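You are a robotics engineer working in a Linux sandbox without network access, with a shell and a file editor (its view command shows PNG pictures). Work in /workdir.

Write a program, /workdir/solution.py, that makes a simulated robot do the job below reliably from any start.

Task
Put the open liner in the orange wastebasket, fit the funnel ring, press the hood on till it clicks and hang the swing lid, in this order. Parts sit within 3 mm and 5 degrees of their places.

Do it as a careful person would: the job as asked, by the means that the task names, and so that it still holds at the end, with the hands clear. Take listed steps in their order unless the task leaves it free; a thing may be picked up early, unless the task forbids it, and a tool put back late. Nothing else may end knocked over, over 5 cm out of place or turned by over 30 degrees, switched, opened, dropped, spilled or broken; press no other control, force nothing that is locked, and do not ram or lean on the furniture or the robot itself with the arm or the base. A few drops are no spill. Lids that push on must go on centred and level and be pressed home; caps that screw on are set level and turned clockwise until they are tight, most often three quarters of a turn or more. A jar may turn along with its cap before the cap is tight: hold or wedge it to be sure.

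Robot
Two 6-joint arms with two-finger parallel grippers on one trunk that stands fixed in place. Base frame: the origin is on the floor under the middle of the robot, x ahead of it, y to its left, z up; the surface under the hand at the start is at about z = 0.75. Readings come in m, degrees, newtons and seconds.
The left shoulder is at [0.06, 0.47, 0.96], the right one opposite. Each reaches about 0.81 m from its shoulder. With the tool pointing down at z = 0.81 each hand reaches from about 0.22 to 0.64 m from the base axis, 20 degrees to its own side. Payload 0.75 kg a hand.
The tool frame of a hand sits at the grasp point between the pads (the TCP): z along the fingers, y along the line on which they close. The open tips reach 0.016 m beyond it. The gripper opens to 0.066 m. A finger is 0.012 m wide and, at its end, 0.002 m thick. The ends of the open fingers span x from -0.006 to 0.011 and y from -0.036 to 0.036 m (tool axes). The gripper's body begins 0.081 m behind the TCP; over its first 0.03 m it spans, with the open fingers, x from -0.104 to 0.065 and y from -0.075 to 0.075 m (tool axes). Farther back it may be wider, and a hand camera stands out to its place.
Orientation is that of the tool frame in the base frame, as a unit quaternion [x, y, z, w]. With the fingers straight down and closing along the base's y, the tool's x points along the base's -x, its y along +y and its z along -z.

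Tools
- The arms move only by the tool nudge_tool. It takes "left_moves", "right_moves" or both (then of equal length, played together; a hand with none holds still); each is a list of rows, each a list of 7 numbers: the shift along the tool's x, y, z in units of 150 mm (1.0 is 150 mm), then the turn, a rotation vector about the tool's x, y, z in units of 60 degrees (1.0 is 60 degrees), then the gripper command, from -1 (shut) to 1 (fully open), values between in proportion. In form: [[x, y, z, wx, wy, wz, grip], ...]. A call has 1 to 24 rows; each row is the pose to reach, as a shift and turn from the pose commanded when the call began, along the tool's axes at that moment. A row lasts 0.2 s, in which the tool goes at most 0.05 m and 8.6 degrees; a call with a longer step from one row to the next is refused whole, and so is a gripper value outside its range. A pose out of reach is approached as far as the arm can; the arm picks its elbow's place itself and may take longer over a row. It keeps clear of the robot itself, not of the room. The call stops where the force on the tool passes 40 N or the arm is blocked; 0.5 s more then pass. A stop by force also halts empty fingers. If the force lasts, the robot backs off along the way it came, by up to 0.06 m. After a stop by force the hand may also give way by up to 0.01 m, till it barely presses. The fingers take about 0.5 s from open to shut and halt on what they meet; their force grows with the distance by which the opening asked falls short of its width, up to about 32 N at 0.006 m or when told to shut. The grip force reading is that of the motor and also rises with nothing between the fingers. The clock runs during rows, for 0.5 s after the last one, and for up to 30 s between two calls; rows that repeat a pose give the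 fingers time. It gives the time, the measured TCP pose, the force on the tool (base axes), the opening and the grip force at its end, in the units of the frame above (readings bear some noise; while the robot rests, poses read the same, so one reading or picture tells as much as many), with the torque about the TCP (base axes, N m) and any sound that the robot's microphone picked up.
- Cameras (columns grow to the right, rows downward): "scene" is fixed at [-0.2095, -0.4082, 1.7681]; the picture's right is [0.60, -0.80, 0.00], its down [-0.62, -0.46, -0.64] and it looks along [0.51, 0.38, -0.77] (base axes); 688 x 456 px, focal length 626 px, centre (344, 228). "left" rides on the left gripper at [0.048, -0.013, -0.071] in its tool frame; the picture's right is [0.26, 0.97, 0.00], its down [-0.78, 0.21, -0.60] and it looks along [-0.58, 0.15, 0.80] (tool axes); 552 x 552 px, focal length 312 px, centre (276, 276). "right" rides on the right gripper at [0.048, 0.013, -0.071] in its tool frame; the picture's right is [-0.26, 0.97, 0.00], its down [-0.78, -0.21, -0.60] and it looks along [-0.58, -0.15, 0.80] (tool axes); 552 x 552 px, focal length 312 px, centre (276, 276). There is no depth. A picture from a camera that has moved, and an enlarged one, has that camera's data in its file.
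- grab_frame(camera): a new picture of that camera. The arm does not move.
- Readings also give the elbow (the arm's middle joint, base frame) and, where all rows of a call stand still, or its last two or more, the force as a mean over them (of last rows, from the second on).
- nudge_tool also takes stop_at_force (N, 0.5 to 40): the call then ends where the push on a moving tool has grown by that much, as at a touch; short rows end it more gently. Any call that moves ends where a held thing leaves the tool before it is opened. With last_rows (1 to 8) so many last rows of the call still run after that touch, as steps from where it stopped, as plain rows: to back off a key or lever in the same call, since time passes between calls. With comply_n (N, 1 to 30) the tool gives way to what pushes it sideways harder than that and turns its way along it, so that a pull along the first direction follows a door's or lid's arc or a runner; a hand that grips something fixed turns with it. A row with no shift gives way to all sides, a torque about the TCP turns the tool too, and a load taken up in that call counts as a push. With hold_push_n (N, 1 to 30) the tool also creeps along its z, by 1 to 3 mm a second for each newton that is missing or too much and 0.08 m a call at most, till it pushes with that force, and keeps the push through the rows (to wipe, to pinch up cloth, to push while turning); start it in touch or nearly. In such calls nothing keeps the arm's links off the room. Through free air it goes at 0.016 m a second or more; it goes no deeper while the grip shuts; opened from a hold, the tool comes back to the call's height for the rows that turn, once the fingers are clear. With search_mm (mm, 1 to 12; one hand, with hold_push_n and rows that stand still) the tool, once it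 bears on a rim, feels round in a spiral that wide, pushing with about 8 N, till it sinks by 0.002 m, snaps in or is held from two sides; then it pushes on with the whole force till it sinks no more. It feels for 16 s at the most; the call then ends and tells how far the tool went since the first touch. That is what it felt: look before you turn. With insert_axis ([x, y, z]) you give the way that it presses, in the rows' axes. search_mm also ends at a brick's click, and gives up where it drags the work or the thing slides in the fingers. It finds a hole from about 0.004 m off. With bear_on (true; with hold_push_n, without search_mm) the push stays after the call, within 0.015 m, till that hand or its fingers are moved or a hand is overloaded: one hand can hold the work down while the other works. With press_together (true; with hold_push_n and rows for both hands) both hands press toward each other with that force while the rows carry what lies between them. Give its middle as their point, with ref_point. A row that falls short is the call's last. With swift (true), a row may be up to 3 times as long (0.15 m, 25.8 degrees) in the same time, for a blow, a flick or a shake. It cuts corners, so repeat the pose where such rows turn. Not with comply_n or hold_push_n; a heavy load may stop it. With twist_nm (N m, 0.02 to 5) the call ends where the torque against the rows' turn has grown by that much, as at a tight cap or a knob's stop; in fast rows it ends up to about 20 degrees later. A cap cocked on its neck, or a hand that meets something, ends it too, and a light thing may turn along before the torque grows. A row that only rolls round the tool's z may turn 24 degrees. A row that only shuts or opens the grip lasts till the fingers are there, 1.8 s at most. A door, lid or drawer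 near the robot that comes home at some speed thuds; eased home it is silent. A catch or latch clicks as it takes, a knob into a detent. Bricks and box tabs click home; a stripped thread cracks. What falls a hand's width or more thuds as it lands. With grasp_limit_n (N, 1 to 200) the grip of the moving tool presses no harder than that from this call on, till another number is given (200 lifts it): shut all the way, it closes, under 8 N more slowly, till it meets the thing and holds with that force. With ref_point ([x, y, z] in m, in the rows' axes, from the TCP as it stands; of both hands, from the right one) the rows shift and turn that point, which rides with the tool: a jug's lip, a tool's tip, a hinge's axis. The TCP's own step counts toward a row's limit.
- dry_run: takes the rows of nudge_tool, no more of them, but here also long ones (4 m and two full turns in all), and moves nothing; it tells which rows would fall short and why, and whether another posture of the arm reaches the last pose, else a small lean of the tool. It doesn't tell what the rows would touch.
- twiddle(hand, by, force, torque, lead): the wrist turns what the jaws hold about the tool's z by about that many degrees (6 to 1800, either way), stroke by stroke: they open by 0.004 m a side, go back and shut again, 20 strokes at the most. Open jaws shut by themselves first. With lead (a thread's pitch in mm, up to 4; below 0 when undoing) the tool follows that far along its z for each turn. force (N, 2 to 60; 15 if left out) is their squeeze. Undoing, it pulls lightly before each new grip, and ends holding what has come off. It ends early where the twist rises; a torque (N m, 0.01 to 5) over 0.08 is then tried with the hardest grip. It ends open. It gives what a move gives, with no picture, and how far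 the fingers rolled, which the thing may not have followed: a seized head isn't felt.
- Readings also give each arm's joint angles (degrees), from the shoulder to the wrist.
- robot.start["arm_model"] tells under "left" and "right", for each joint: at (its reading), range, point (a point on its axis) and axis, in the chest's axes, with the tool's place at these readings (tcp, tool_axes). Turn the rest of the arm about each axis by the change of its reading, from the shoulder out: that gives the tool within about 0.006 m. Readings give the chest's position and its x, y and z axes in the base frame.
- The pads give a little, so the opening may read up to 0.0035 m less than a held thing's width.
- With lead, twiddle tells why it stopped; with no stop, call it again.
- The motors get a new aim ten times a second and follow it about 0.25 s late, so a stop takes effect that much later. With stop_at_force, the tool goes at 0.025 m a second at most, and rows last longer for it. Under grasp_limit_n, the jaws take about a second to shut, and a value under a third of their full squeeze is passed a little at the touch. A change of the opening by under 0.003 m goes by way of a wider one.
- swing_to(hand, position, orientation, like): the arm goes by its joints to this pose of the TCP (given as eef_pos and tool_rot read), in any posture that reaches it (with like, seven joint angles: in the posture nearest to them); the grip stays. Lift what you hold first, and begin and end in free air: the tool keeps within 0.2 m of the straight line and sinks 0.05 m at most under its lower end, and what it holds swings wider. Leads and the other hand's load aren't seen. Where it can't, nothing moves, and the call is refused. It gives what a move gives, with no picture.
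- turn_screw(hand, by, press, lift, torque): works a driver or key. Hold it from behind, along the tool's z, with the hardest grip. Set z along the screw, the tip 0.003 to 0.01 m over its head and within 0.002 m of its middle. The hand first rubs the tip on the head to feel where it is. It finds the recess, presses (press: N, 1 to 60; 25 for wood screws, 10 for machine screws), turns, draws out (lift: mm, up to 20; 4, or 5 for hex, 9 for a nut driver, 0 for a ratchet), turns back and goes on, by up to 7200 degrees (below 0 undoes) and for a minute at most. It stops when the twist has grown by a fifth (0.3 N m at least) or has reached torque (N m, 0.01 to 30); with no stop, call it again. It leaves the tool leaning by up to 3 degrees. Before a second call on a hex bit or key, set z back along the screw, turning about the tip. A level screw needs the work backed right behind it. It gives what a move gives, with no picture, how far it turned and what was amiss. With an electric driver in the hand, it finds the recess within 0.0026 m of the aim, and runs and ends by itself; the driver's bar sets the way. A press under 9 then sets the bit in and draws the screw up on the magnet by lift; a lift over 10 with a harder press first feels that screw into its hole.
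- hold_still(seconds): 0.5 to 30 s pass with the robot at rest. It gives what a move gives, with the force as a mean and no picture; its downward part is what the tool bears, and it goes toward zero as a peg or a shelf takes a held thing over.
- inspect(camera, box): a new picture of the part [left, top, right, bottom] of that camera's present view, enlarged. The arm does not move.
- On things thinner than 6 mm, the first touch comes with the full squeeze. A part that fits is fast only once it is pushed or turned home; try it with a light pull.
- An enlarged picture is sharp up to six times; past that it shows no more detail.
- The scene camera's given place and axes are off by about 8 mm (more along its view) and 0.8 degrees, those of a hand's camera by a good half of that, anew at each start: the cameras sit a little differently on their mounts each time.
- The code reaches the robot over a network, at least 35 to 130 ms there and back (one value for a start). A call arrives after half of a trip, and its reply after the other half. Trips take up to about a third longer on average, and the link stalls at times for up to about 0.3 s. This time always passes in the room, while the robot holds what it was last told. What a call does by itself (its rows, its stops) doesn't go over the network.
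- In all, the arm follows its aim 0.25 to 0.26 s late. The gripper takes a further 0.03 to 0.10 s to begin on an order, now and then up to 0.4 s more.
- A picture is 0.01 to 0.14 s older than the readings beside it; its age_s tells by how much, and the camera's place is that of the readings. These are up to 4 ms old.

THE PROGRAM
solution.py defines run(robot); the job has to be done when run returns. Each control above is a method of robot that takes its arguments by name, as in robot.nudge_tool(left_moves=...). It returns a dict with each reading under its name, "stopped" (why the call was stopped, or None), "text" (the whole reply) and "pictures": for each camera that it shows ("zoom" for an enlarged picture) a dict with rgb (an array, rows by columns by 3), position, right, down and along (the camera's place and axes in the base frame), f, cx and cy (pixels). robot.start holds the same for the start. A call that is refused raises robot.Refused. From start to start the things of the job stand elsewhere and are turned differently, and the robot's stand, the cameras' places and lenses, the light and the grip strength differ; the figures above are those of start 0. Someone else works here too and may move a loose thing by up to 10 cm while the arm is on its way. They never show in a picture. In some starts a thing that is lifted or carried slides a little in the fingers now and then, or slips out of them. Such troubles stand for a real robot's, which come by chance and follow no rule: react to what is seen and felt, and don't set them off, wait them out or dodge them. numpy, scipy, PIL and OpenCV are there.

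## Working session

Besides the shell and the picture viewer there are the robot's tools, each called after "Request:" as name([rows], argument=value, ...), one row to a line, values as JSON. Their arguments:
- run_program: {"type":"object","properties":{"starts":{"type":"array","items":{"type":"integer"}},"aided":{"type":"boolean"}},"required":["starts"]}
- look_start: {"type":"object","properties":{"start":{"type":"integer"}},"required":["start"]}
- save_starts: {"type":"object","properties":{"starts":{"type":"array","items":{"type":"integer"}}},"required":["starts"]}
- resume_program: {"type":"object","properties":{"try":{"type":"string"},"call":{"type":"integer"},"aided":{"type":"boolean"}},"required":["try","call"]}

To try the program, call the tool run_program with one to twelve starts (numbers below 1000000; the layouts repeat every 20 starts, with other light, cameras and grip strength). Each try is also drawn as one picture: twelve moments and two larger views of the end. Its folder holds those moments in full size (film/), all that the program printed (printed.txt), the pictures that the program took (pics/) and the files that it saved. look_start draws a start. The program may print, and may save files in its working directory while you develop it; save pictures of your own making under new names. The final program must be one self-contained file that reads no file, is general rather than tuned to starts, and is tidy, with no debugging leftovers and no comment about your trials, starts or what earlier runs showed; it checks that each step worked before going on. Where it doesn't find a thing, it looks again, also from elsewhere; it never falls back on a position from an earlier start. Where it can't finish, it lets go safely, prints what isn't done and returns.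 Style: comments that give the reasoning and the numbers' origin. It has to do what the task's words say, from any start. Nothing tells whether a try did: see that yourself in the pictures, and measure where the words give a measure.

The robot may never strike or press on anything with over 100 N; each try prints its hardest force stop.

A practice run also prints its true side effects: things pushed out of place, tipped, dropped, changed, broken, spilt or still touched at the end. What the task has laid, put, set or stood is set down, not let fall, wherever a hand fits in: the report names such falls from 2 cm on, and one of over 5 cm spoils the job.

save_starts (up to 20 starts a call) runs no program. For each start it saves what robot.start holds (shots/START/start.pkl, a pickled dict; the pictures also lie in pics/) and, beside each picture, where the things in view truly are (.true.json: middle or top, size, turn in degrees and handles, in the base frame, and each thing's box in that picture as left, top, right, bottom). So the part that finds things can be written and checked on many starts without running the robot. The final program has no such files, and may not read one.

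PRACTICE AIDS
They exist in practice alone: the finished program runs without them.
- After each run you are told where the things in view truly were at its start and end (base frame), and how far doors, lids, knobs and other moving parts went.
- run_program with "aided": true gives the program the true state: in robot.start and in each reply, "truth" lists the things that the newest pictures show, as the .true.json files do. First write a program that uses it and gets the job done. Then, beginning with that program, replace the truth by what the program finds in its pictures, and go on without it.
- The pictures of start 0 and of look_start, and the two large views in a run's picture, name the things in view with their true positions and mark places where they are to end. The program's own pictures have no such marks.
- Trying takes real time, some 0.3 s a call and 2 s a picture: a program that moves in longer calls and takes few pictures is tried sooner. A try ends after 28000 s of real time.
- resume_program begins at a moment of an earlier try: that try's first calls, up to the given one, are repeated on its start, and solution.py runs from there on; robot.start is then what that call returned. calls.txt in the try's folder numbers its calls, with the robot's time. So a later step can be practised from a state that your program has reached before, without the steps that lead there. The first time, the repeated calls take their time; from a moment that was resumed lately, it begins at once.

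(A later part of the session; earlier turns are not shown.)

View /workdir/v/sc0.png

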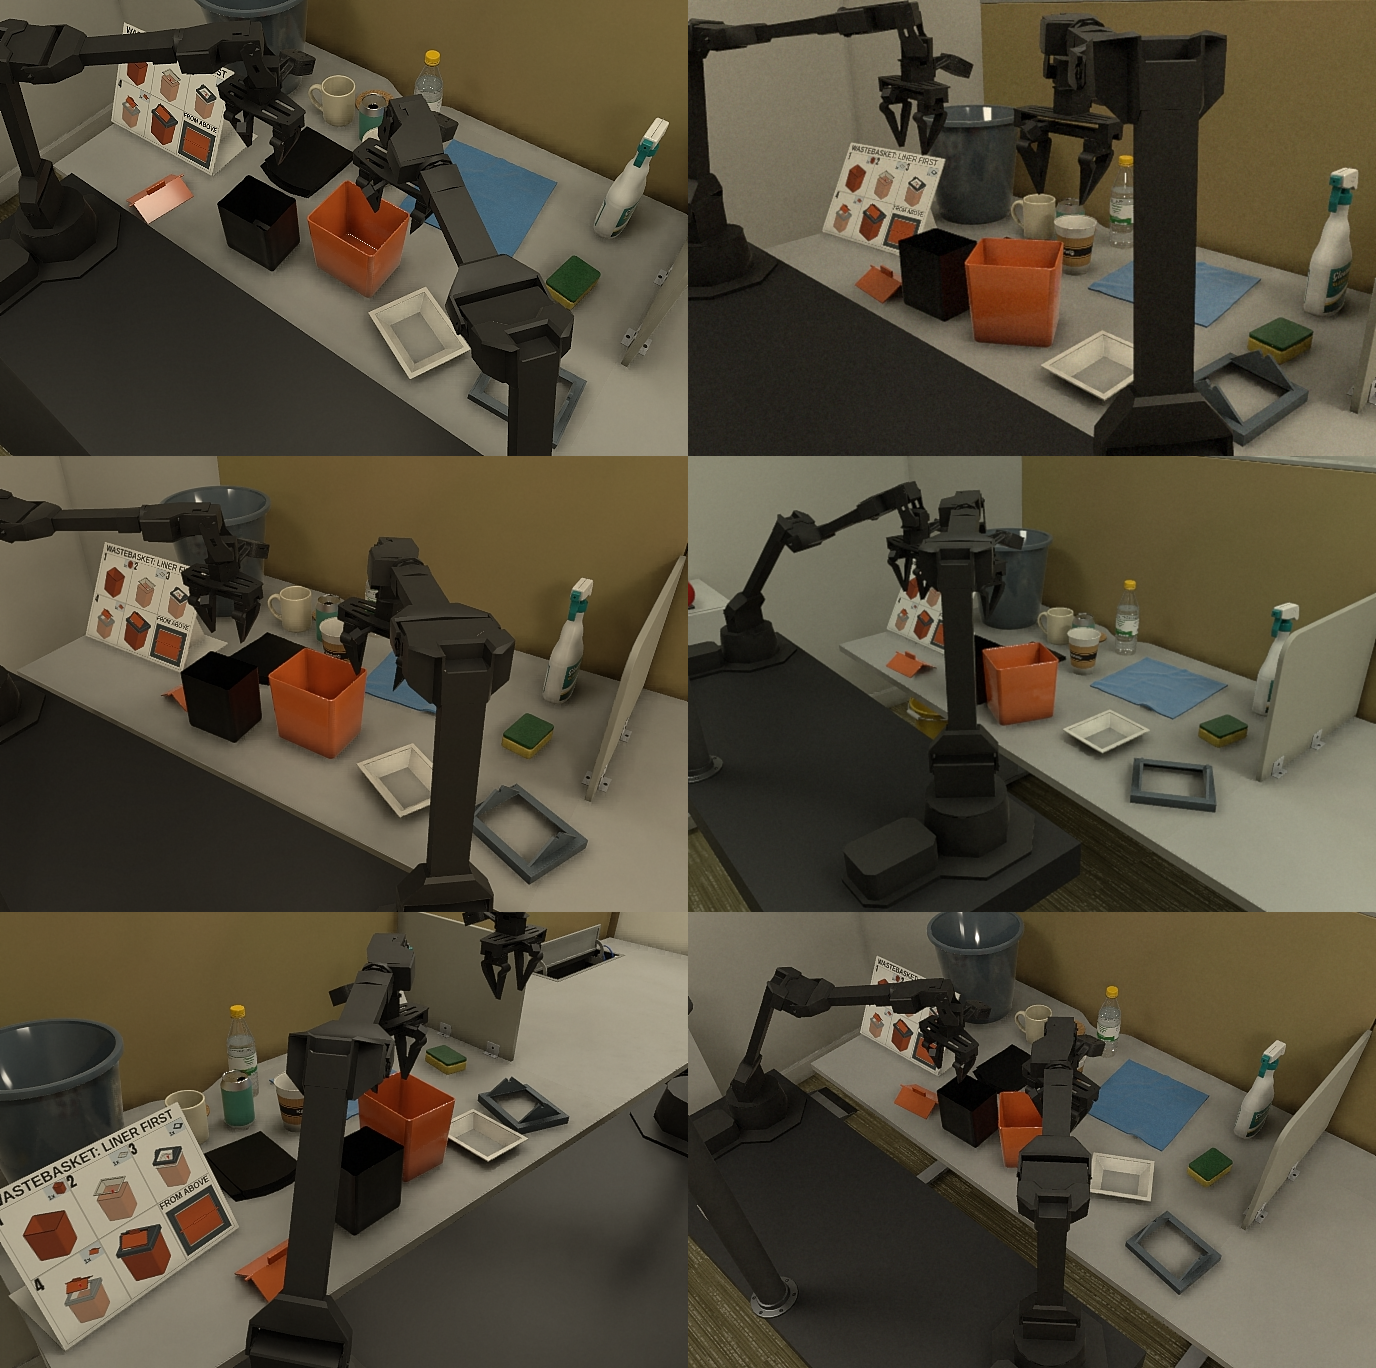

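View /workdir/v/sc1.png

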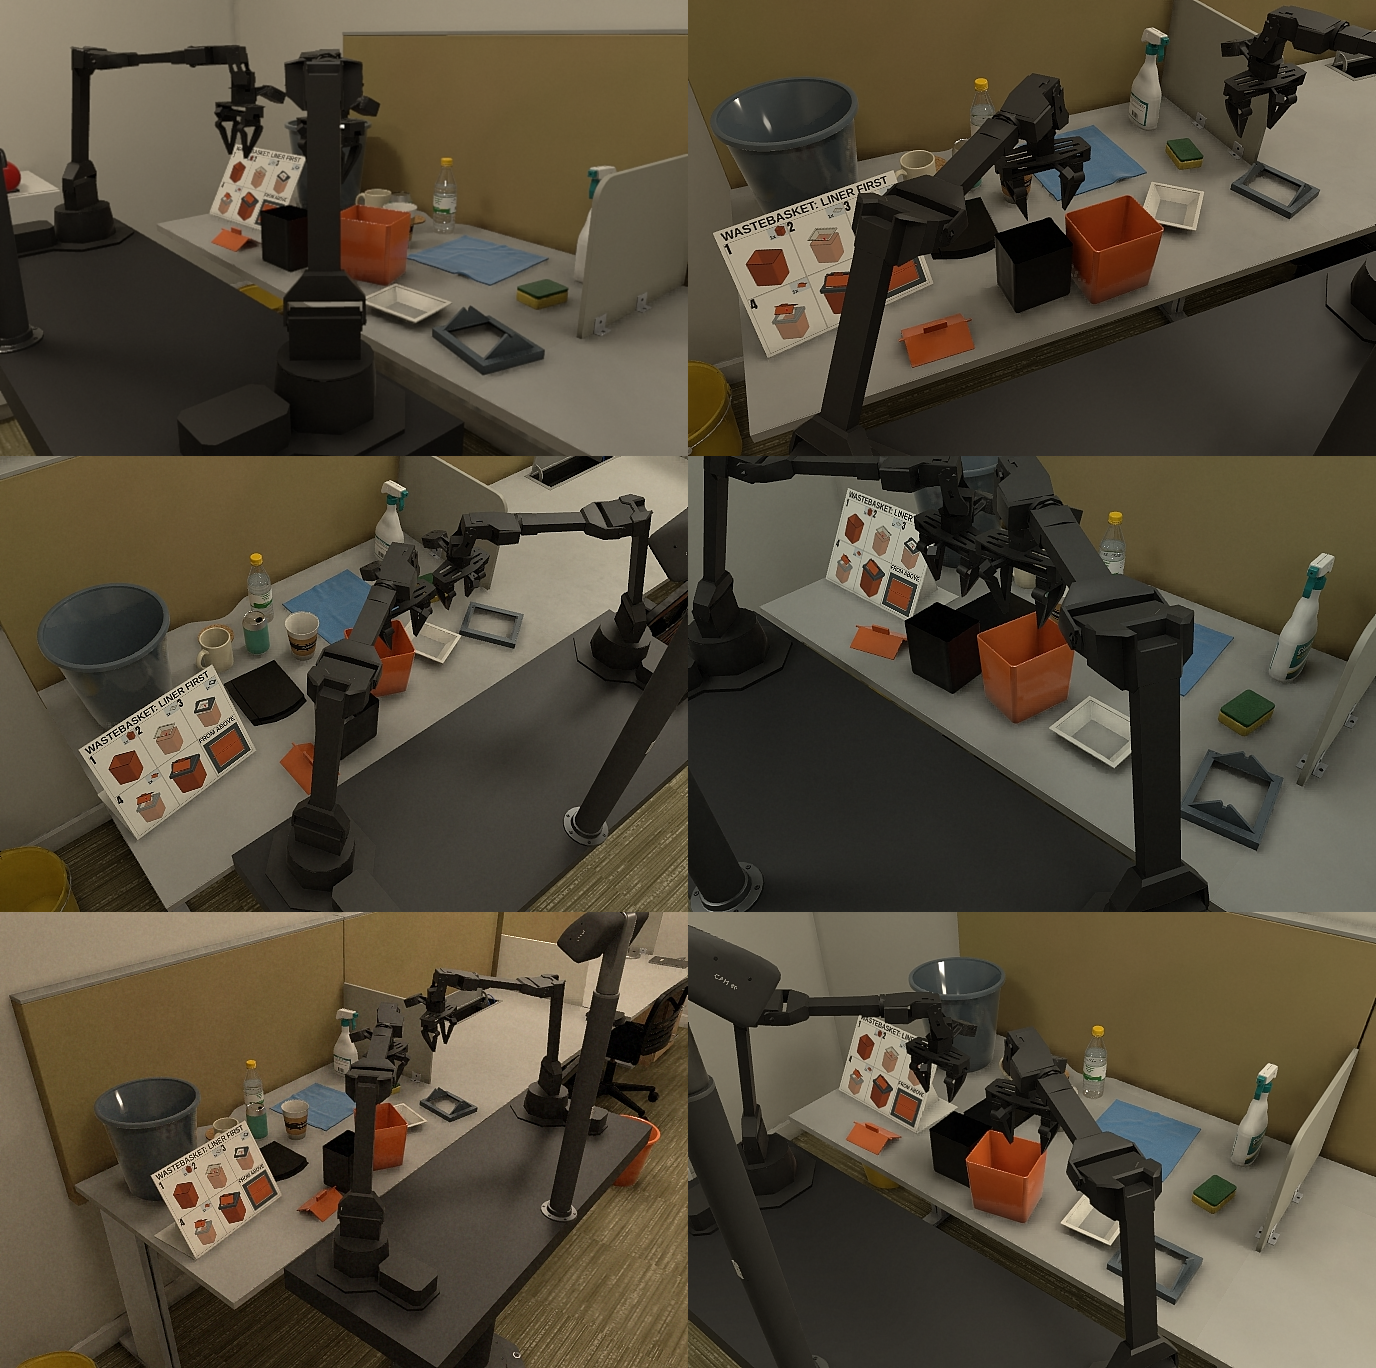

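View /workdir/v/sc2.png

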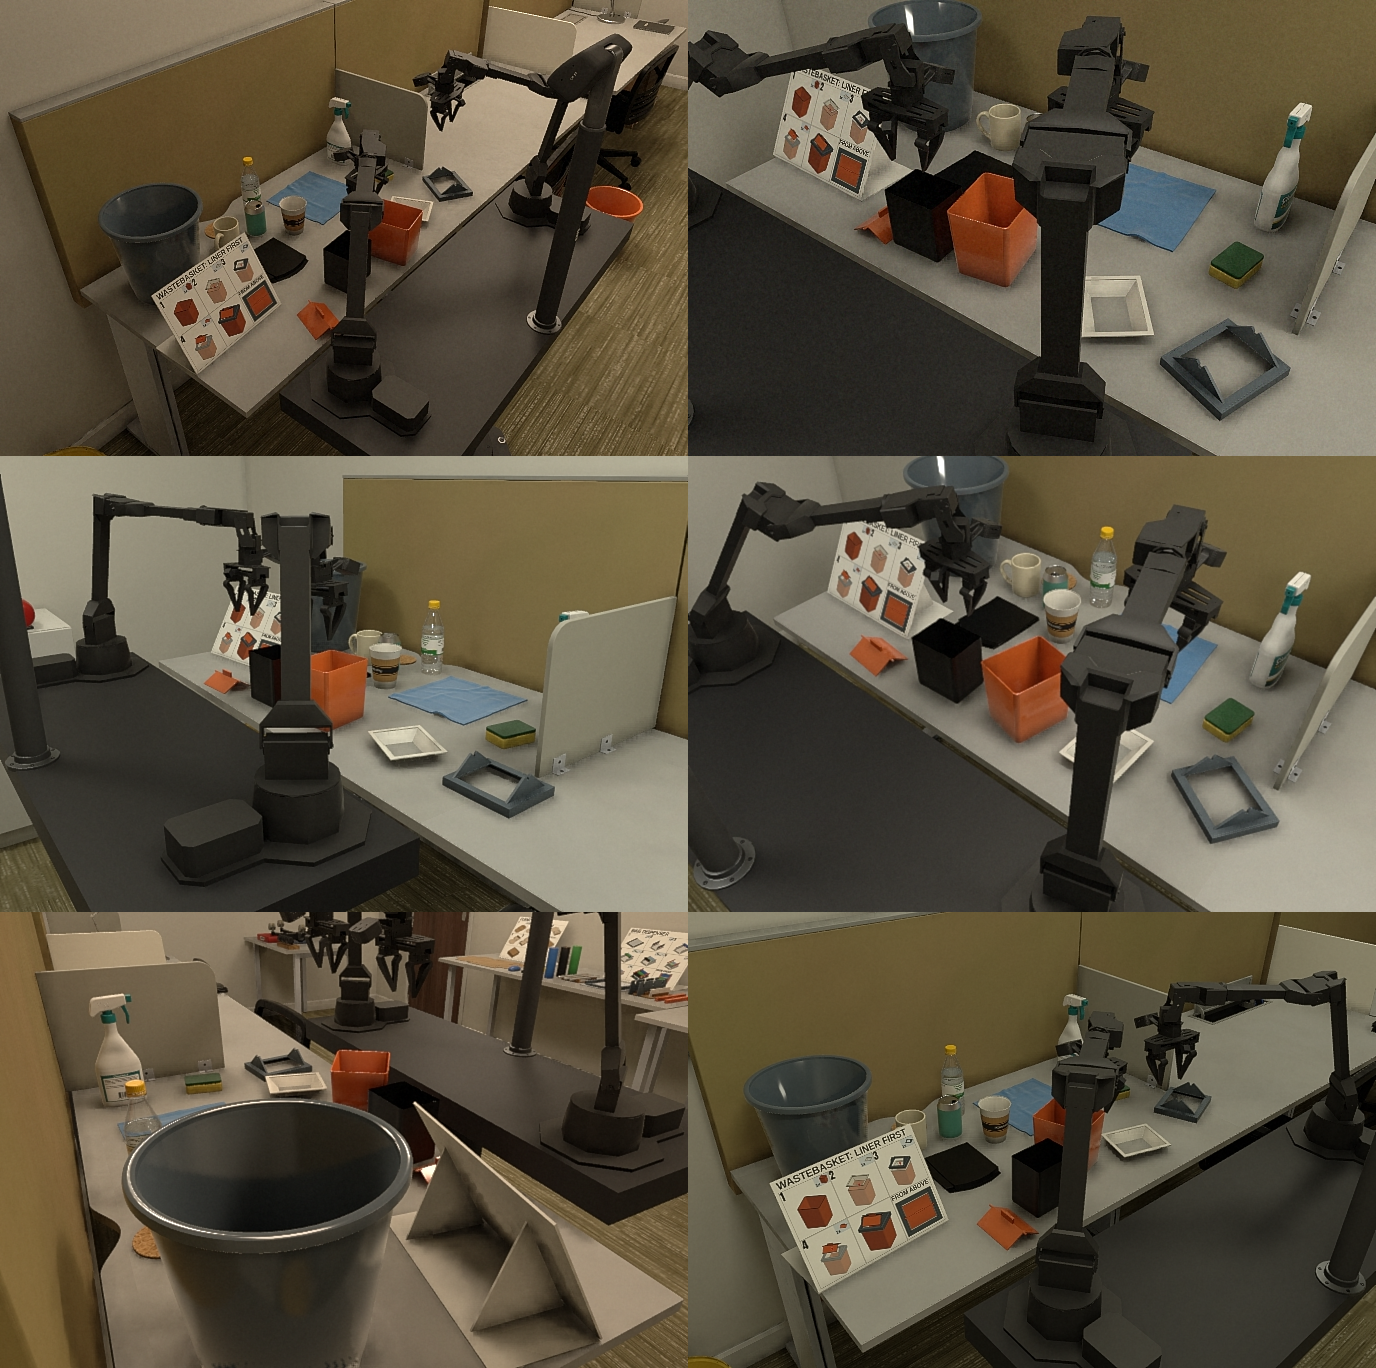

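```bash
cd /workdir; cat > solution.py <<'EOF'
import numpy as np, pickle, os
from scipy.spatial.transform import Rotation as Rot

def down(yaw=0.0, pitch=0.0):
    R0 = np.diag([-1.0, 1.0, -1.0])
    return Rot.from_euler('z', yaw, degrees=True).as_matrix() @ Rot.from_euler('y', pitch, degrees=True).as_matrix() @ R0

class A:
    def __init__(s, robot):
        s.r = robot; s.last = robot.start; s.grip = {'left': 1, 'right': 1}; s.log = []
    def pose(s, h):
        return np.array(s.last[h+'_eef_pos']), Rot.from_quat(s.last[h+'_tool_rot']).as_matrix()
    def move(s, h, p, R, **kw):
        p0, R0 = s.pose(h)
        d = R0.T @ (np.array(p) - p0); w = Rot.from_matrix(R0.T @ R).as_rotvec(degrees=True)
        n = int(max(1, np.ceil(np.linalg.norm(d)/0.03), np.ceil(np.linalg.norm(w)/7.5)))
        n = min(n, 24)
        rows = [list(d*(i+1)/n/0.15)+list(w*(i+1)/n/60)+[s.grip[h]] for i in range(n)]
        s.last = s.r.nudge_tool(**{h+'_moves': rows}, **kw)
        p1, R1 = s.pose(h)
        print(h, 'goal', np.round(p,4), 'err', np.round(p1-p,4), np.round(Rot.from_matrix(R1@R.T).as_rotvec(degrees=True),2), s.last['stopped'], s.last[h+'_contact_force'], list(s.last.get('pictures',{})))
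        s.log.append(s.last)
    def pic(s, c):
        r = s.r.grab_frame(camera=c); s.log.append(r); return r

def run(robot):
    a = A(robot)
    print(os.getcwd(), [k for k in robot.start], dir(robot))
    print(robot.start.get('truth'))
    T = {t['name']: t for t in robot.start['truth']} if isinstance(robot.start['truth'], list) else None
    r = robot.inspect(camera='scene', box=[20, 160, 250, 360]); print(r['text']); a.log.append(r)
    a.move('right', [0.45, -0.58, 1.0], down(0, 25))
    print(a.last['text'])
    a.move('left', [0.36, 0.27, 0.95], down(0, 25))
    a.pic('left'); a.pic('right')
    a.move('right', [0.42, -0.61, 0.88], down(0, 0))
    a.move('left', [0.33, 0.27, 0.87], down(0, 0))
    a.pic('left'); a.pic('right')
    a.move('right', [0.49, -0.61, 0.88], down(0, 20))
    a.move('left', [0.37, 0.27, 0.86], down(0, 20))
    a.pic('left'); a.pic('right')
    a.move('right', [0.50, -0.335, 0.88], down(0, 20))
    a.move('left', [0.38, 0.2, 1.0], down(0, 20))
    a.move('left', [0.40, 0.055, 0.98], down(0, 20))
    a.pic('left'); a.pic('right')
    a.move('left', [0.38, 0.3, 1.0], down(0, 20))
    a.move('right', [0.40, -0.335, 1.0], down(0, 20))
    a.move('right', [0.39, -0.1, 1.0], down(0, 20))
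    a.pic('right'); a.pic('scene')
    pickle.dump(a.log, open('log.pkl', 'wb'))
EOF
```

```text
(no output)
```

Request:
run_program(starts=[7], aided=true)

```text
start 7: the program ran to its end; ended at 25 s after 23 calls; force stops 0; side effects: none; picture: runs/002_start7/film.png
truly, at the start (base frame, m): open liner middle [0.42, 0.055, 0.808]; desk bin top [0.389, -0.097, 0.754], turned -88.0 degrees; funnel ring middle [0.519, -0.335, 0.762], turned 138.0 degrees; swing lid middle [0.371, 0.269, 0.772], turned -91.0 degrees; basket hood middle [0.489, -0.608, 0.778], turned 20.0 degrees; orange wastebasket middle [0.389, -0.097, 0.825], turned -88.0 degrees; spare bin bag middle [0.662, 0.126, 0.757]; sponge middle [0.7, -0.49, 0.766]; paper cup middle [0.72, -0.03, 0.806], turned -90.0 degrees; basket leaflet middle [0.558, 0.413, 0.857], turned -79.0 degrees
truly, at the end (base frame, m): open liner middle [0.42, 0.055, 0.808]; desk bin top [0.389, -0.097, 0.754], turned -88.0 degrees; funnel ring middle [0.519, -0.335, 0.762], turned 138.0 degrees; swing lid middle [0.371, 0.269, 0.772], turned -91.0 degrees; basket hood middle [0.489, -0.608, 0.778], turned 20.0 degrees; orange wastebasket middle [0.389, -0.097, 0.825], turned -88.0 degrees; basket leaflet middle [0.558, 0.413, 0.857], turned -79.0 degrees; paper cup middle [0.72, -0.03, 0.806], turned -90.0 degrees; spare bin bag middle [0.662, 0.126, 0.757]
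truly, parts that move: spray bottle trigger turns from 0 (shut) to 20 (open) degrees: -0 at the start, -0 to -0 on the way, -0 at the end
.749, -0.468, 0.753], [0.661, -0.453, 0.753], [0.651, -0.512, 0.767], [0.739, -0.527, 0.779]], 'top_z': 0.782}, {'name': 'paper cup', 'centre': [0.72, -0.03, 0.806], 'size': [0.09, 0.088, 0.112], 'yaw': -90.0, 'tilt': 0, 'foot_top_z': [0.75, 0.862]}, {'name': 'basket leaflet', 'centre': [0.558, 0.413, 0.857], 'size': [0.33, 0.163, 0.213], 'yaw': -79.0, 'tilt': 0, 'foot_top_z': [0.75, 0.963]}]
2.28 times; it has an f, cx and cy of its own
right goal [ 0.45 -0.58  1.  ] err [-0.0015  0.0022 -0.0003] [ 0.67 -0.04 -0.15] None [-9.8, 3.9, -2.4] []
time_s: 2.4
left_eef_pos: [0.3467, 0.0636, 1.018]
left_tool_rot: [0.003, 1.0, 0.011, -0.008]
left_contact_force: [-5.1, 7.8, -3.9]
left_moment: [-0.09, -0.01, -0.06]
left_gripper_width: 0.066
left_grasp_force: 0.0
left_joint angles: [54.8, 30.8, 0.0, 53.4, 0.0, 97.4, 54.4]
left_elbow: [0.178, 0.3031, 1.1869]
right_eef_pos: [0.4485, -0.5778, 0.9997]
right_tool_rot: [0.0, 0.976, 0.006, -0.216]
right_contact_force: [-9.8, 3.9, -2.4]
right_moment: [0.01, -0.1, -0.08]
right_gripper_width: 0.066
right_grasp_force: 0.0
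right_joint angles: [-13.1, 26.3, 0.0, 67.9, -5.2, 110.3, -13.9]
right_elbow: [0.241, -0.5121, 1.2031]
right joints allow a turn about the tool's z of: [190.0, -160.0]
chest position: [0.0001, -0.0, 0.9599]
chest axes: [[1.0, 0.0, 0.0], [0.0, 1.0, 0.0], [0.0, 0.0, 1.0]]
left goal [0.36 0.27 0.95] err [ 0.0027 -0.003  -0.0027] [-0.37 -0.18  0.43] None [7.9, -4.3, -0.5] []
right goal [ 0.42 -0.61  0.88] err [ 0.0023 -0.0004 -0.0037] [ 0.23  0.46 -0.34] None [7.8, -2.9, -2.2] []
left goal [0.33 0.27 0.87] err [-0.0005  0.0006  0.0017] [-0.11  0.34 -0.34] None [6.7, -4.1, -3.1] []
right goal [ 0.49 -0.61  0.88] err [-0.0033 -0.0002  0.0039] [-0.15 -0.66  0.49] None [-8.5, 3.3, 0.2] []
left goal [0.37 0.27 0.86] err [-0.0035 -0.0007  0.0026] [-0.23 -0.66  0.04] None [-6.2, 3.1, -0.2] []
right goal [ 0.5   -0.335  0.88 ] err [ 0.0015 -0.004  -0.0011] [-0.84  0.04  0.5 ] None [-11.2, -3.5, -0.7] []
left goal [0.38 0.2  1.  ] err [ 0.0023  0.0038 -0.001 ] [-0.19  0.15  0.27] None [-7.3, 5.8, -1.5] []
left goal [0.4   0.055 0.98 ] err [-0.0007  0.0215  0.0035] [ 0.47 -0.08  0.03] None [-3.4, 3.3, 0.9] []
left goal [0.38 0.3  1.  ] err [-0.0013 -0.0032 -0.0054] [-0.23  0.85  0.04] None [9.4, -4.7, 2.2] []
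right goal [ 0.4   -0.335  1.   ] err [ 0.0033  0.0002 -0.0067] [-0.25  0.04 -0.07] None [8.1, 2.3, 0.6] []
right goal [ 0.39 -0.1   1.  ] err [-0.002   0.0003  0.0044] [-0.51 -0.42 -0.26] None [-10.6, -10.9, -4.9] []
```

```bash
cd /workdir; ls runs runs/002_start7 runs/002_start7/pics; head -c 1500 runs/002_start7/printed.txt; cat runs/002_start7/calls.txt | cut -c1-200; ls
```

```text
runs:
002_start7

runs/002_start7:
calls.txt
film
film.png
log.pkl
pics
printed.txt
solution.py

runs/002_start7/pics:
000_left.json
000_left.png
000_right.json
000_right.png
000_scene.json
000_scene.png
001_zoom.json
001_zoom.png
004_left.json
004_left.png
005_right.json
005_right.png
009_left.json
009_left.png
010_right.json
010_right.png
013_left.json
013_left.png
014_right.json
014_right.png
019_left.json
019_left.png
020_right.json
020_right.png
025_right.json
025_right.png
026_scene.json
026_scene.png
/workdir/runs/002_start7 ['stopped', 'text', 'time_s', 'left_eef_pos', 'left_tool_rot', 'left_contact_force', 'left_moment', 'left_gripper_width', 'left_grasp_force', 'left_joint angles', 'left_elbow', 'right_eef_pos', 'right_tool_rot', 'right_contact_force', 'right_moment', 'right_gripper_width', 'right_grasp_force', 'right_joint angles', 'right_elbow', 'chest position', 'chest axes', 'truth', 'pictures', 'arm_model'] ['Refused', '__class__', '__delattr__', '__dict__', '__dir__', '__doc__', '__eq__', '__firstlineno__', '__format__', '__ge__', '__getattr__', '__getattribute__', '__getstate__', '__gt__', '__hash__', '__init__', '__init_subclass__', '__le__', '__lt__', '__module__', '__ne__', '__new__', '__reduce__', '__reduce_ex__', '__repr__', '__setattr__', '__sizeof__', '__static_attributes__', '__str__', '__subclasshook__', '__weakref__', '_answer', '_n', 'start']
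[{'name': 'open liner', 'centre': [0.42, 0.055, 0.808], 'corners': [[0.468, -0.001, 0.75], [0.462, 0.115, 0.75], [0.372, 0.111, 0.79], [0.378, -0.005, 0.75]], 'top_z': 0.882}, {'name': 'desk bin', 'top': [0.389, -0.097, 0.754], 'size': [0.13, 0.105], 'yaw': -88.0}, {'name': 'funnel ring', 'centre': [0.519, -0.335, 0.762], 'size': [0.15, 0.125, 0.025], 'yaw': 138.0, 'tilt': 0, 'foot_top_z': [0.75, 0.775]}, {'name': 'swing lid', 'centre': [0.371, 0.269, 0.772], 'size': [0.136, 0.092, 0.044], 'yaw': -91.0, 'tilt': 0, 'foot_top_z': [0.75, 0.794], 'handles': [[0.371, 0.269, 0.788]]}, {'name': 'basket hood', 'centre': 1 0.1 s inspect
2 2.4 s nudge_tool
3 4.7 s nudge_tool
4 4.8 s grab_frame
5 5.0 s grab_frame
6 6.7 s nudge_tool
7 8.1 s nudge_tool
8 8.2 s grab_frame
9 8.4 s grab_frame
10 9.7 s nudge_tool
11 11.0 s nudge_tool
12 11.2 s grab_frame
13 11.3 s grab_frame
14 14.1 s nudge_tool
15 16.0 s nudge_tool
16 17.8 s nudge_tool
17 18.0 s grab_frame
18 18.2 s grab_frame
19 20.6 s nudge_tool
20 22.5 s nudge_tool
21 24.8 s nudge_tool
22 24.9 s grab_frame
23 25.1 s grab_frame
pics
runs
shots
solution.py
start0
v
```

```bash
cd /workdir; cat > mont.py <<'EOF'
import sys
from PIL import Image
def mont(files, out, cols=3, size=None):
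    ims=[Image.open(f).convert('RGB') if isinstance(f,str) else Image.fromarray(f) for f in files]
    if size: ims=[i.resize((size,int(i.height*size/i.width)),Image.LANCZOS) for i in ims]
    w=max(i.width for i in ims); h=max(i.height for i in ims)
    rows=(len(ims)+cols-1)//cols
    m=Image.new('RGB',(w*min(cols,len(ims)),h*rows))
    for k,i in enumerate(ims): m.paste(i,((k%cols)*w,(k//cols)*h))
    m.save(out)
if __name__=='__main__':
    mont(sys.argv[3:],sys.argv[1],int(sys.argv[2]))
EOF
P=runs/002_start7/pics; python3 mont.py v/a.png 3 $P/004_left.png $P/009_left.png $P/013_left.png $P/005_right.png $P/010_right.png $P/014_right.png $P/019_left.png $P/020_right.png $P/025_right.png
```

```text
(no output)
```

View /workdir/v/a.png

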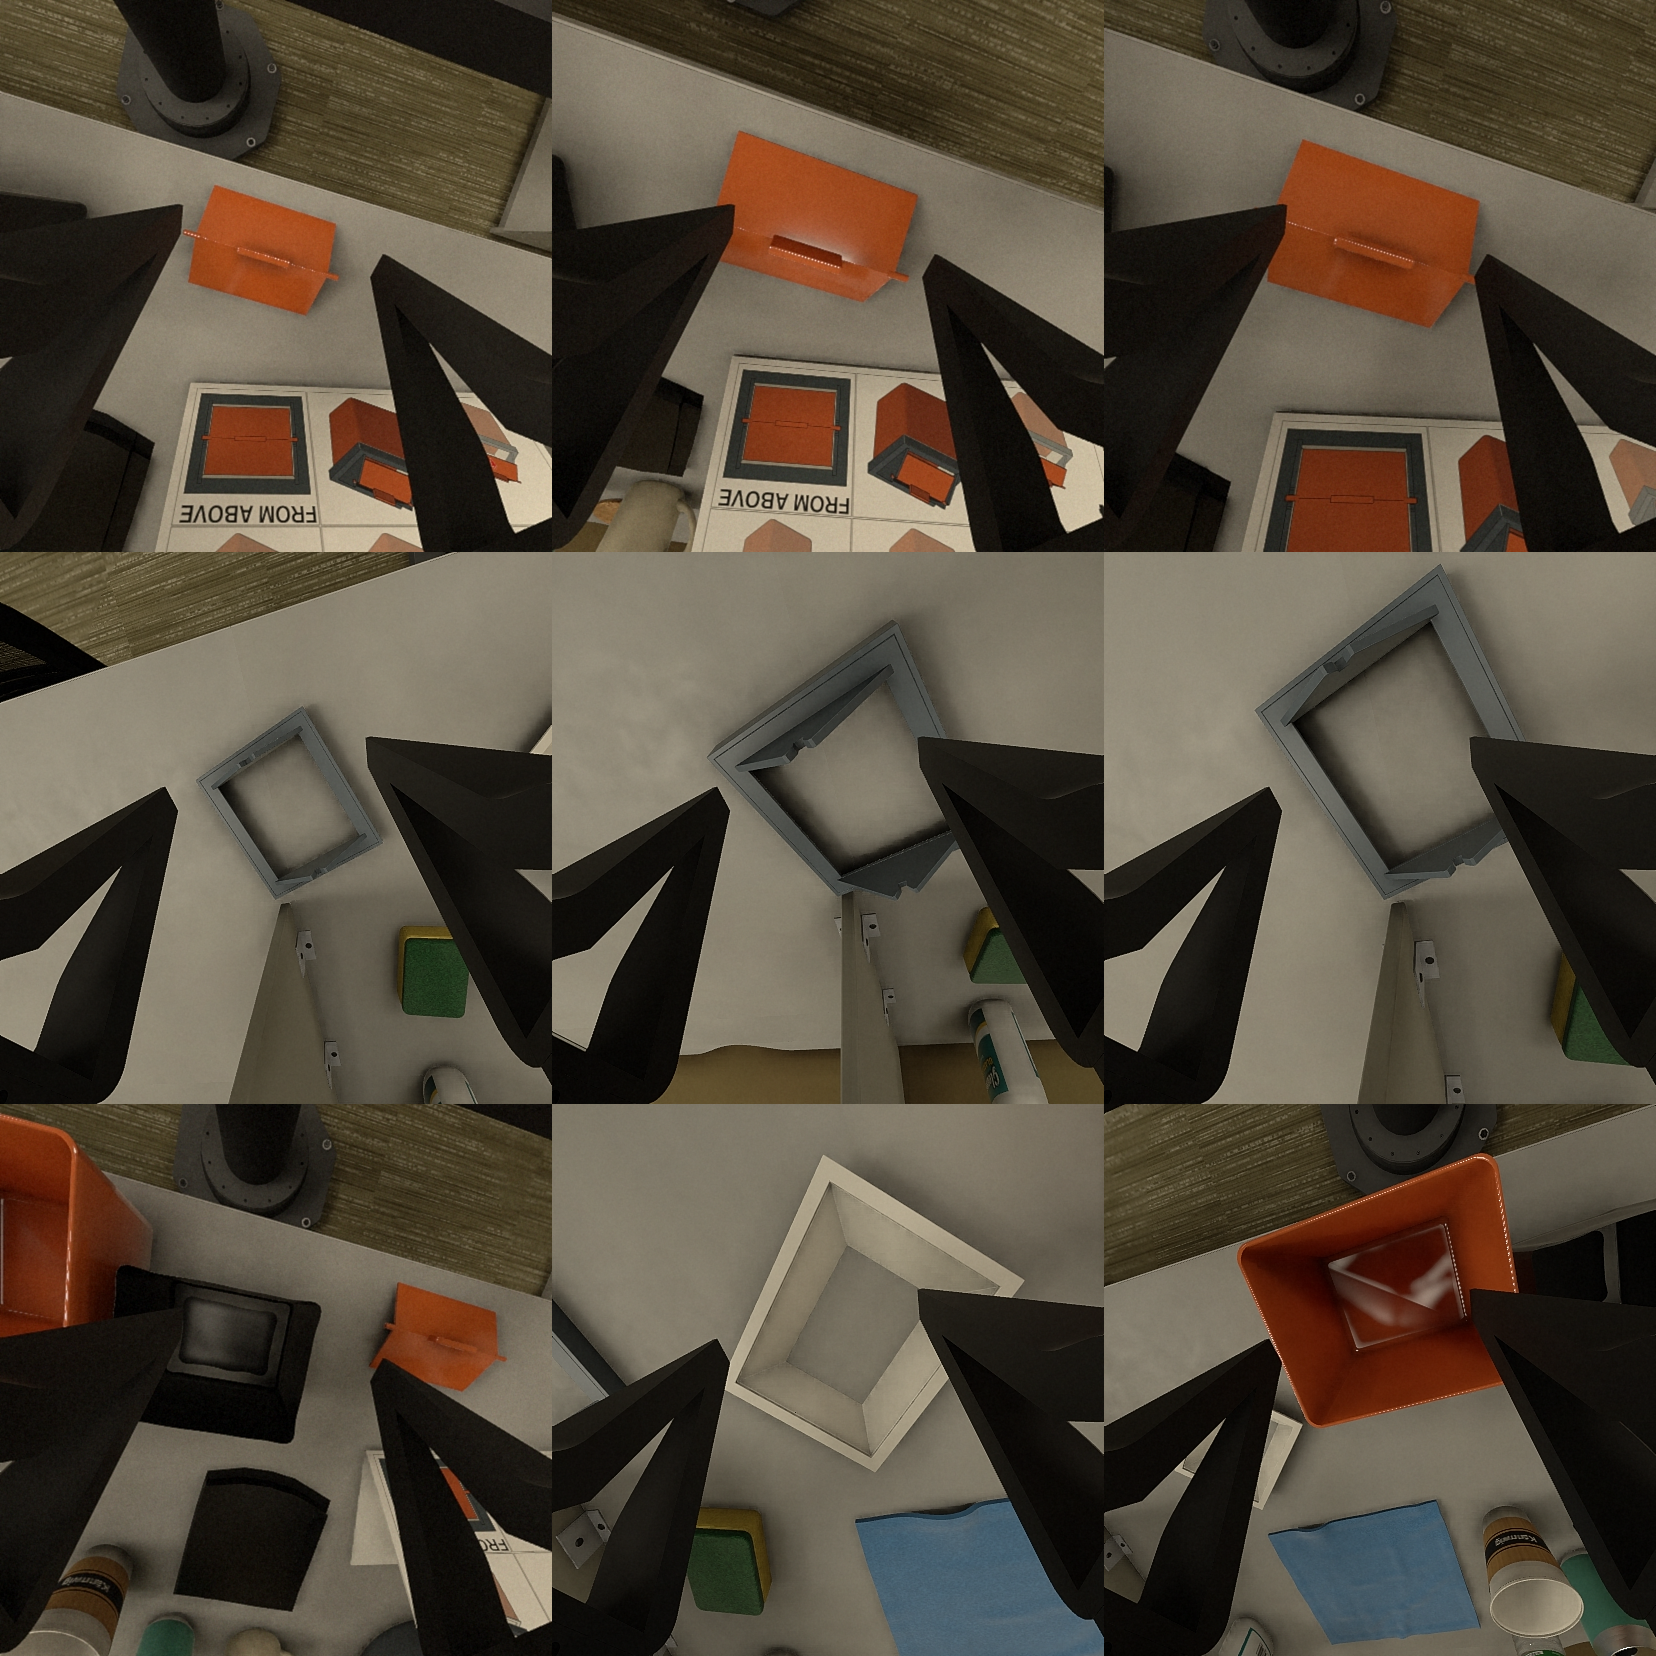

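View /workdir/runs/002_start7/pics/001_zoom.png

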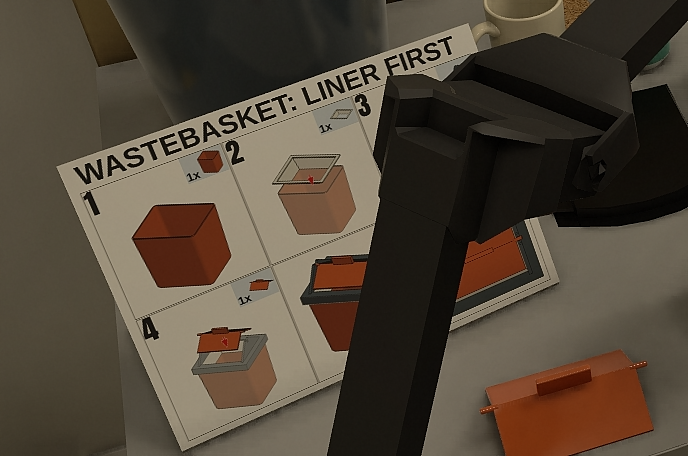

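```bash
cd /workdir; python3 - <<'EOF'
import pickle, numpy as np
from scipy.spatial.transform import Rotation as Rot
for i in range(0,20,4):
    s=pickle.load(open(f'shots/{i}/start.pkl','rb'))
    for h in ('left','right'):
        p=np.array(s[h+'_eef_pos']);R=Rot.from_quat(s[h+'_tool_rot']).as_matrix();c=s['pictures'][h]
        print(i,h,np.round(R.T@(c['position']-p),4),np.round(R.T@c['right'],4),np.round(R.T@c['along'],4))
EOF
python3 - <<'EOF'
import re
s=open('/workdir/solution.py').read()
s=s[:s.index('def run(robot)')]+'''
def proj(pic, P):
    d = np.array(P) - pic['position']
    z = d @ pic['along']
    return np.array([pic['cx'] + pic['f']*(d@pic['right'])/z, pic['cy'] + pic['f']*(d@pic['down'])/z]), z

def run(robot):
    a = A(robot)
    T = {t['name']: t for t in robot.start['truth']}
    a.move('right', [0.3, -0.7, 1.1], down(0, 0))
    a.move('left', [0.3, 0.47, 1.1], down(0, 0))
    sc = robot.start['pictures']['scene']
    for n in ('funnel ring', 'swing lid', 'basket hood', 'orange wastebasket', 'open liner'):
        if n not in T: continue
        u, z = proj(sc, T[n]['centre'])
        r = max(0.11*sc['f']/z, 57)
        if n in ('orange wastebasket', 'open liner'): r *= 1.5
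        try:
            a.log.append(robot.inspect(camera='scene', box=[int(max(0,u[0]-r)), int(max(0,u[1]-r*.66)), int(min(688,u[0]+r)), int(min(456,u[1]+r*.66))]))
        except robot.Refused as e: print(e)
    pickle.dump(a.log, open('log.pkl', 'wb'))
'''
open('/workdir/solution.py','w').write(s)
EOF
```

```text
0 left [ 0.0473 -0.0132 -0.0724] [2.578e-01 9.662e-01 5.000e-04] [-0.5752  0.153   0.8036]
0 right [ 0.0483  0.0136 -0.0705] [-2.567e-01  9.665e-01  2.000e-04] [-0.5764 -0.1533  0.8026]
4 left [ 0.0471 -0.0132 -0.0724] [ 2.565e-01  9.666e-01 -3.000e-04] [-0.577   0.1535  0.8021]
4 right [ 0.0479  0.0133 -0.0706] [-2.577e-01  9.662e-01  8.000e-04] [-0.5763 -0.1544  0.8025]
8 left [ 0.0485 -0.0116 -0.0729] [2.586e-01 9.659e-01 4.000e-04] [-0.576   0.1539  0.8029]
8 right [ 0.0485  0.0116 -0.0703] [-2.554e-01  9.668e-01 -9.000e-04] [-0.5776 -0.152   0.802 ]
12 left [ 0.0494 -0.0123 -0.0728] [ 2.572e-01  9.664e-01 -1.000e-04] [-0.5753  0.1532  0.8035]
12 right [ 0.0475  0.0121 -0.0704] [-0.257   0.9664  0.0017] [-0.5763 -0.1547  0.8024]
16 left [ 0.0482 -0.0116 -0.0725] [ 0.2566  0.9665 -0.0017] [-0.5778  0.1548  0.8013]
16 right [ 0.0488  0.012  -0.0702] [-0.2561  0.9666 -0.0013] [-0.5768 -0.1517  0.8026]
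```

Request:
run_program(starts=[14,16], aided=true)

```text
start 14: the program ran to its end; ended at 8 s after 7 calls; force stops 0; side effects: none; picture: runs/003_start14/film.png
truly, at the start (base frame, m): open liner middle [0.42, 0.205, 0.808]; funnel ring middle [0.475, -0.242, 0.762], turned -111.0 degrees; swing lid middle [0.369, 0.393, 0.772], turned -86.0 degrees; basket hood middle [0.497, -0.476, 0.778], turned -88.0 degrees; orange wastebasket middle [0.451, 0.008, 0.825], turned 12.0 degrees
truly, at the end (base frame, m): open liner middle [0.42, 0.205, 0.808]; funnel ring middle [0.475, -0.242, 0.762], turned -111.0 degrees; swing lid middle [0.369, 0.393, 0.772], turned -86.0 degrees; basket hood middle [0.497, -0.476, 0.778], turned -88.0 degrees; basket leaflet middle [0.573, 0.57, 0.857], turned -82.0 degrees
right goal [ 0.3 -0.7  1.1] err [-0.006   0.0025 -0.0091] [ 1.6   0.11 -0.23] None [-3.9, 4.9, -3.6] []
left goal [0.3  0.47 1.1 ] err [-0.0025  0.0002 -0.006 ] [-0.69  0.69  0.34] None [-1.4, -0.8, -4.1] []

start 16: the program ran to its end; ended at 8 s after 7 calls; force stops 0; side effects: none; picture: runs/003_start16/film.png
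truly, at the start (base frame, m): open liner middle [0.32, 0.205, 0.808]; desk bin top [0.32, 0.033, 0.754], turned 56.0 degrees; funnel ring middle [0.381, -0.215, 0.762], turned 166.0 degrees; swing lid middle [0.296, 0.324, 0.772], turned 1.0 degrees; basket hood middle [0.364, -0.389, 0.778], turned 6.0 degrees; orange wastebasket middle [0.32, 0.033, 0.825], turned 56.0 degrees; paper cup middle [0.62, 0.12, 0.806], turned -90.0 degrees
truly, at the end (base frame, m): open liner middle [0.32, 0.205, 0.808]; desk bin top [0.32, 0.033, 0.754], turned 56.0 degrees; funnel ring middle [0.381, -0.215, 0.762], turned 166.0 degrees; swing lid middle [0.296, 0.324, 0.772], turned 1.0 degrees; basket hood middle [0.364, -0.389, 0.778], turned 6.0 degrees; basket leaflet middle [0.422, 0.571, 0.857], turned -99.0 degrees
right goal [ 0.3 -0.7  1.1] err [-0.0026  0.0021 -0.0089] [ 1.72  0.34 -0.11] None [-4.7, 5.0, -5.0] []
left goal [0.3  0.47 1.1 ] err [ 0.0003 -0.0003 -0.0041] [-1.03  0.11  0.23] None [5.1, -1.1, 3.6] []
```

```bash
cd /workdir; ls runs/003_start1*/pics/*zoom.png; P=runs/003_start14/pics; Q=runs/003_start16/pics; python3 mont.py v/a.png 2 $P/*zoom.png $Q/005_zoom.png
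```

```text
runs/003_start14/pics/004_zoom.png
runs/003_start14/pics/005_zoom.png
runs/003_start14/pics/006_zoom.png
runs/003_start14/pics/007_zoom.png
runs/003_start14/pics/008_zoom.png
runs/003_start16/pics/004_zoom.png
runs/003_start16/pics/005_zoom.png
runs/003_start16/pics/006_zoom.png
runs/003_start16/pics/007_zoom.png
runs/003_start16/pics/008_zoom.png
```

View /workdir/v/a.png

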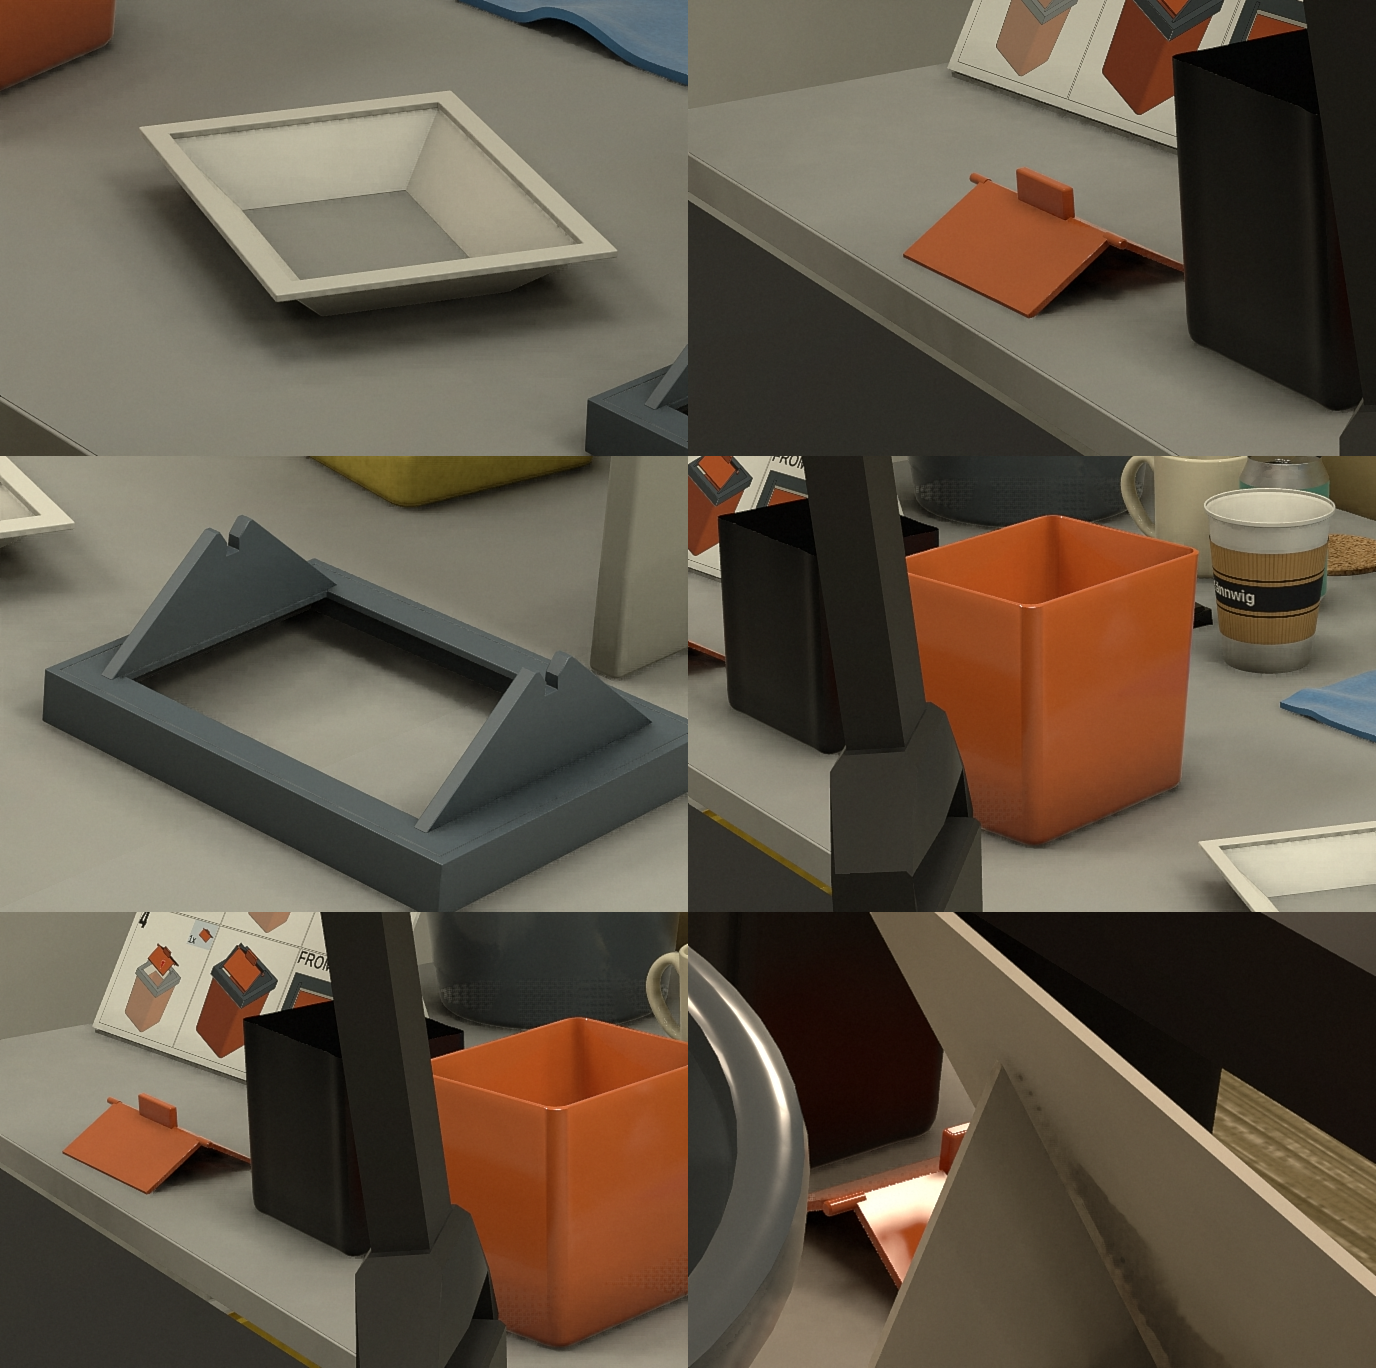

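```bash
cd /workdir; python3 - <<'EOF'
s=open('/workdir/solution.py').read()
s=s.replace("    pickle.dump(a.log", """    a.move('right', [0.40, -0.75, 1.0], down(0, 0))
    a.move('right', [0.45, -0.8, 0.9], down(0, 0))
    for g in (1, 0.3, -0.4, -1):
        a.grip['right'] = g
        a.last = robot.nudge_tool(right_moves=[[0]*6+[g]]*4)
        a.pic('right')
    pickle.dump(a.log""").replace("a = A(robot)\n","a = A(robot); a.log.append(robot.start)\n")
open('/workdir/solution.py','w').write(s)
EOF
```

```text
(no output)
```

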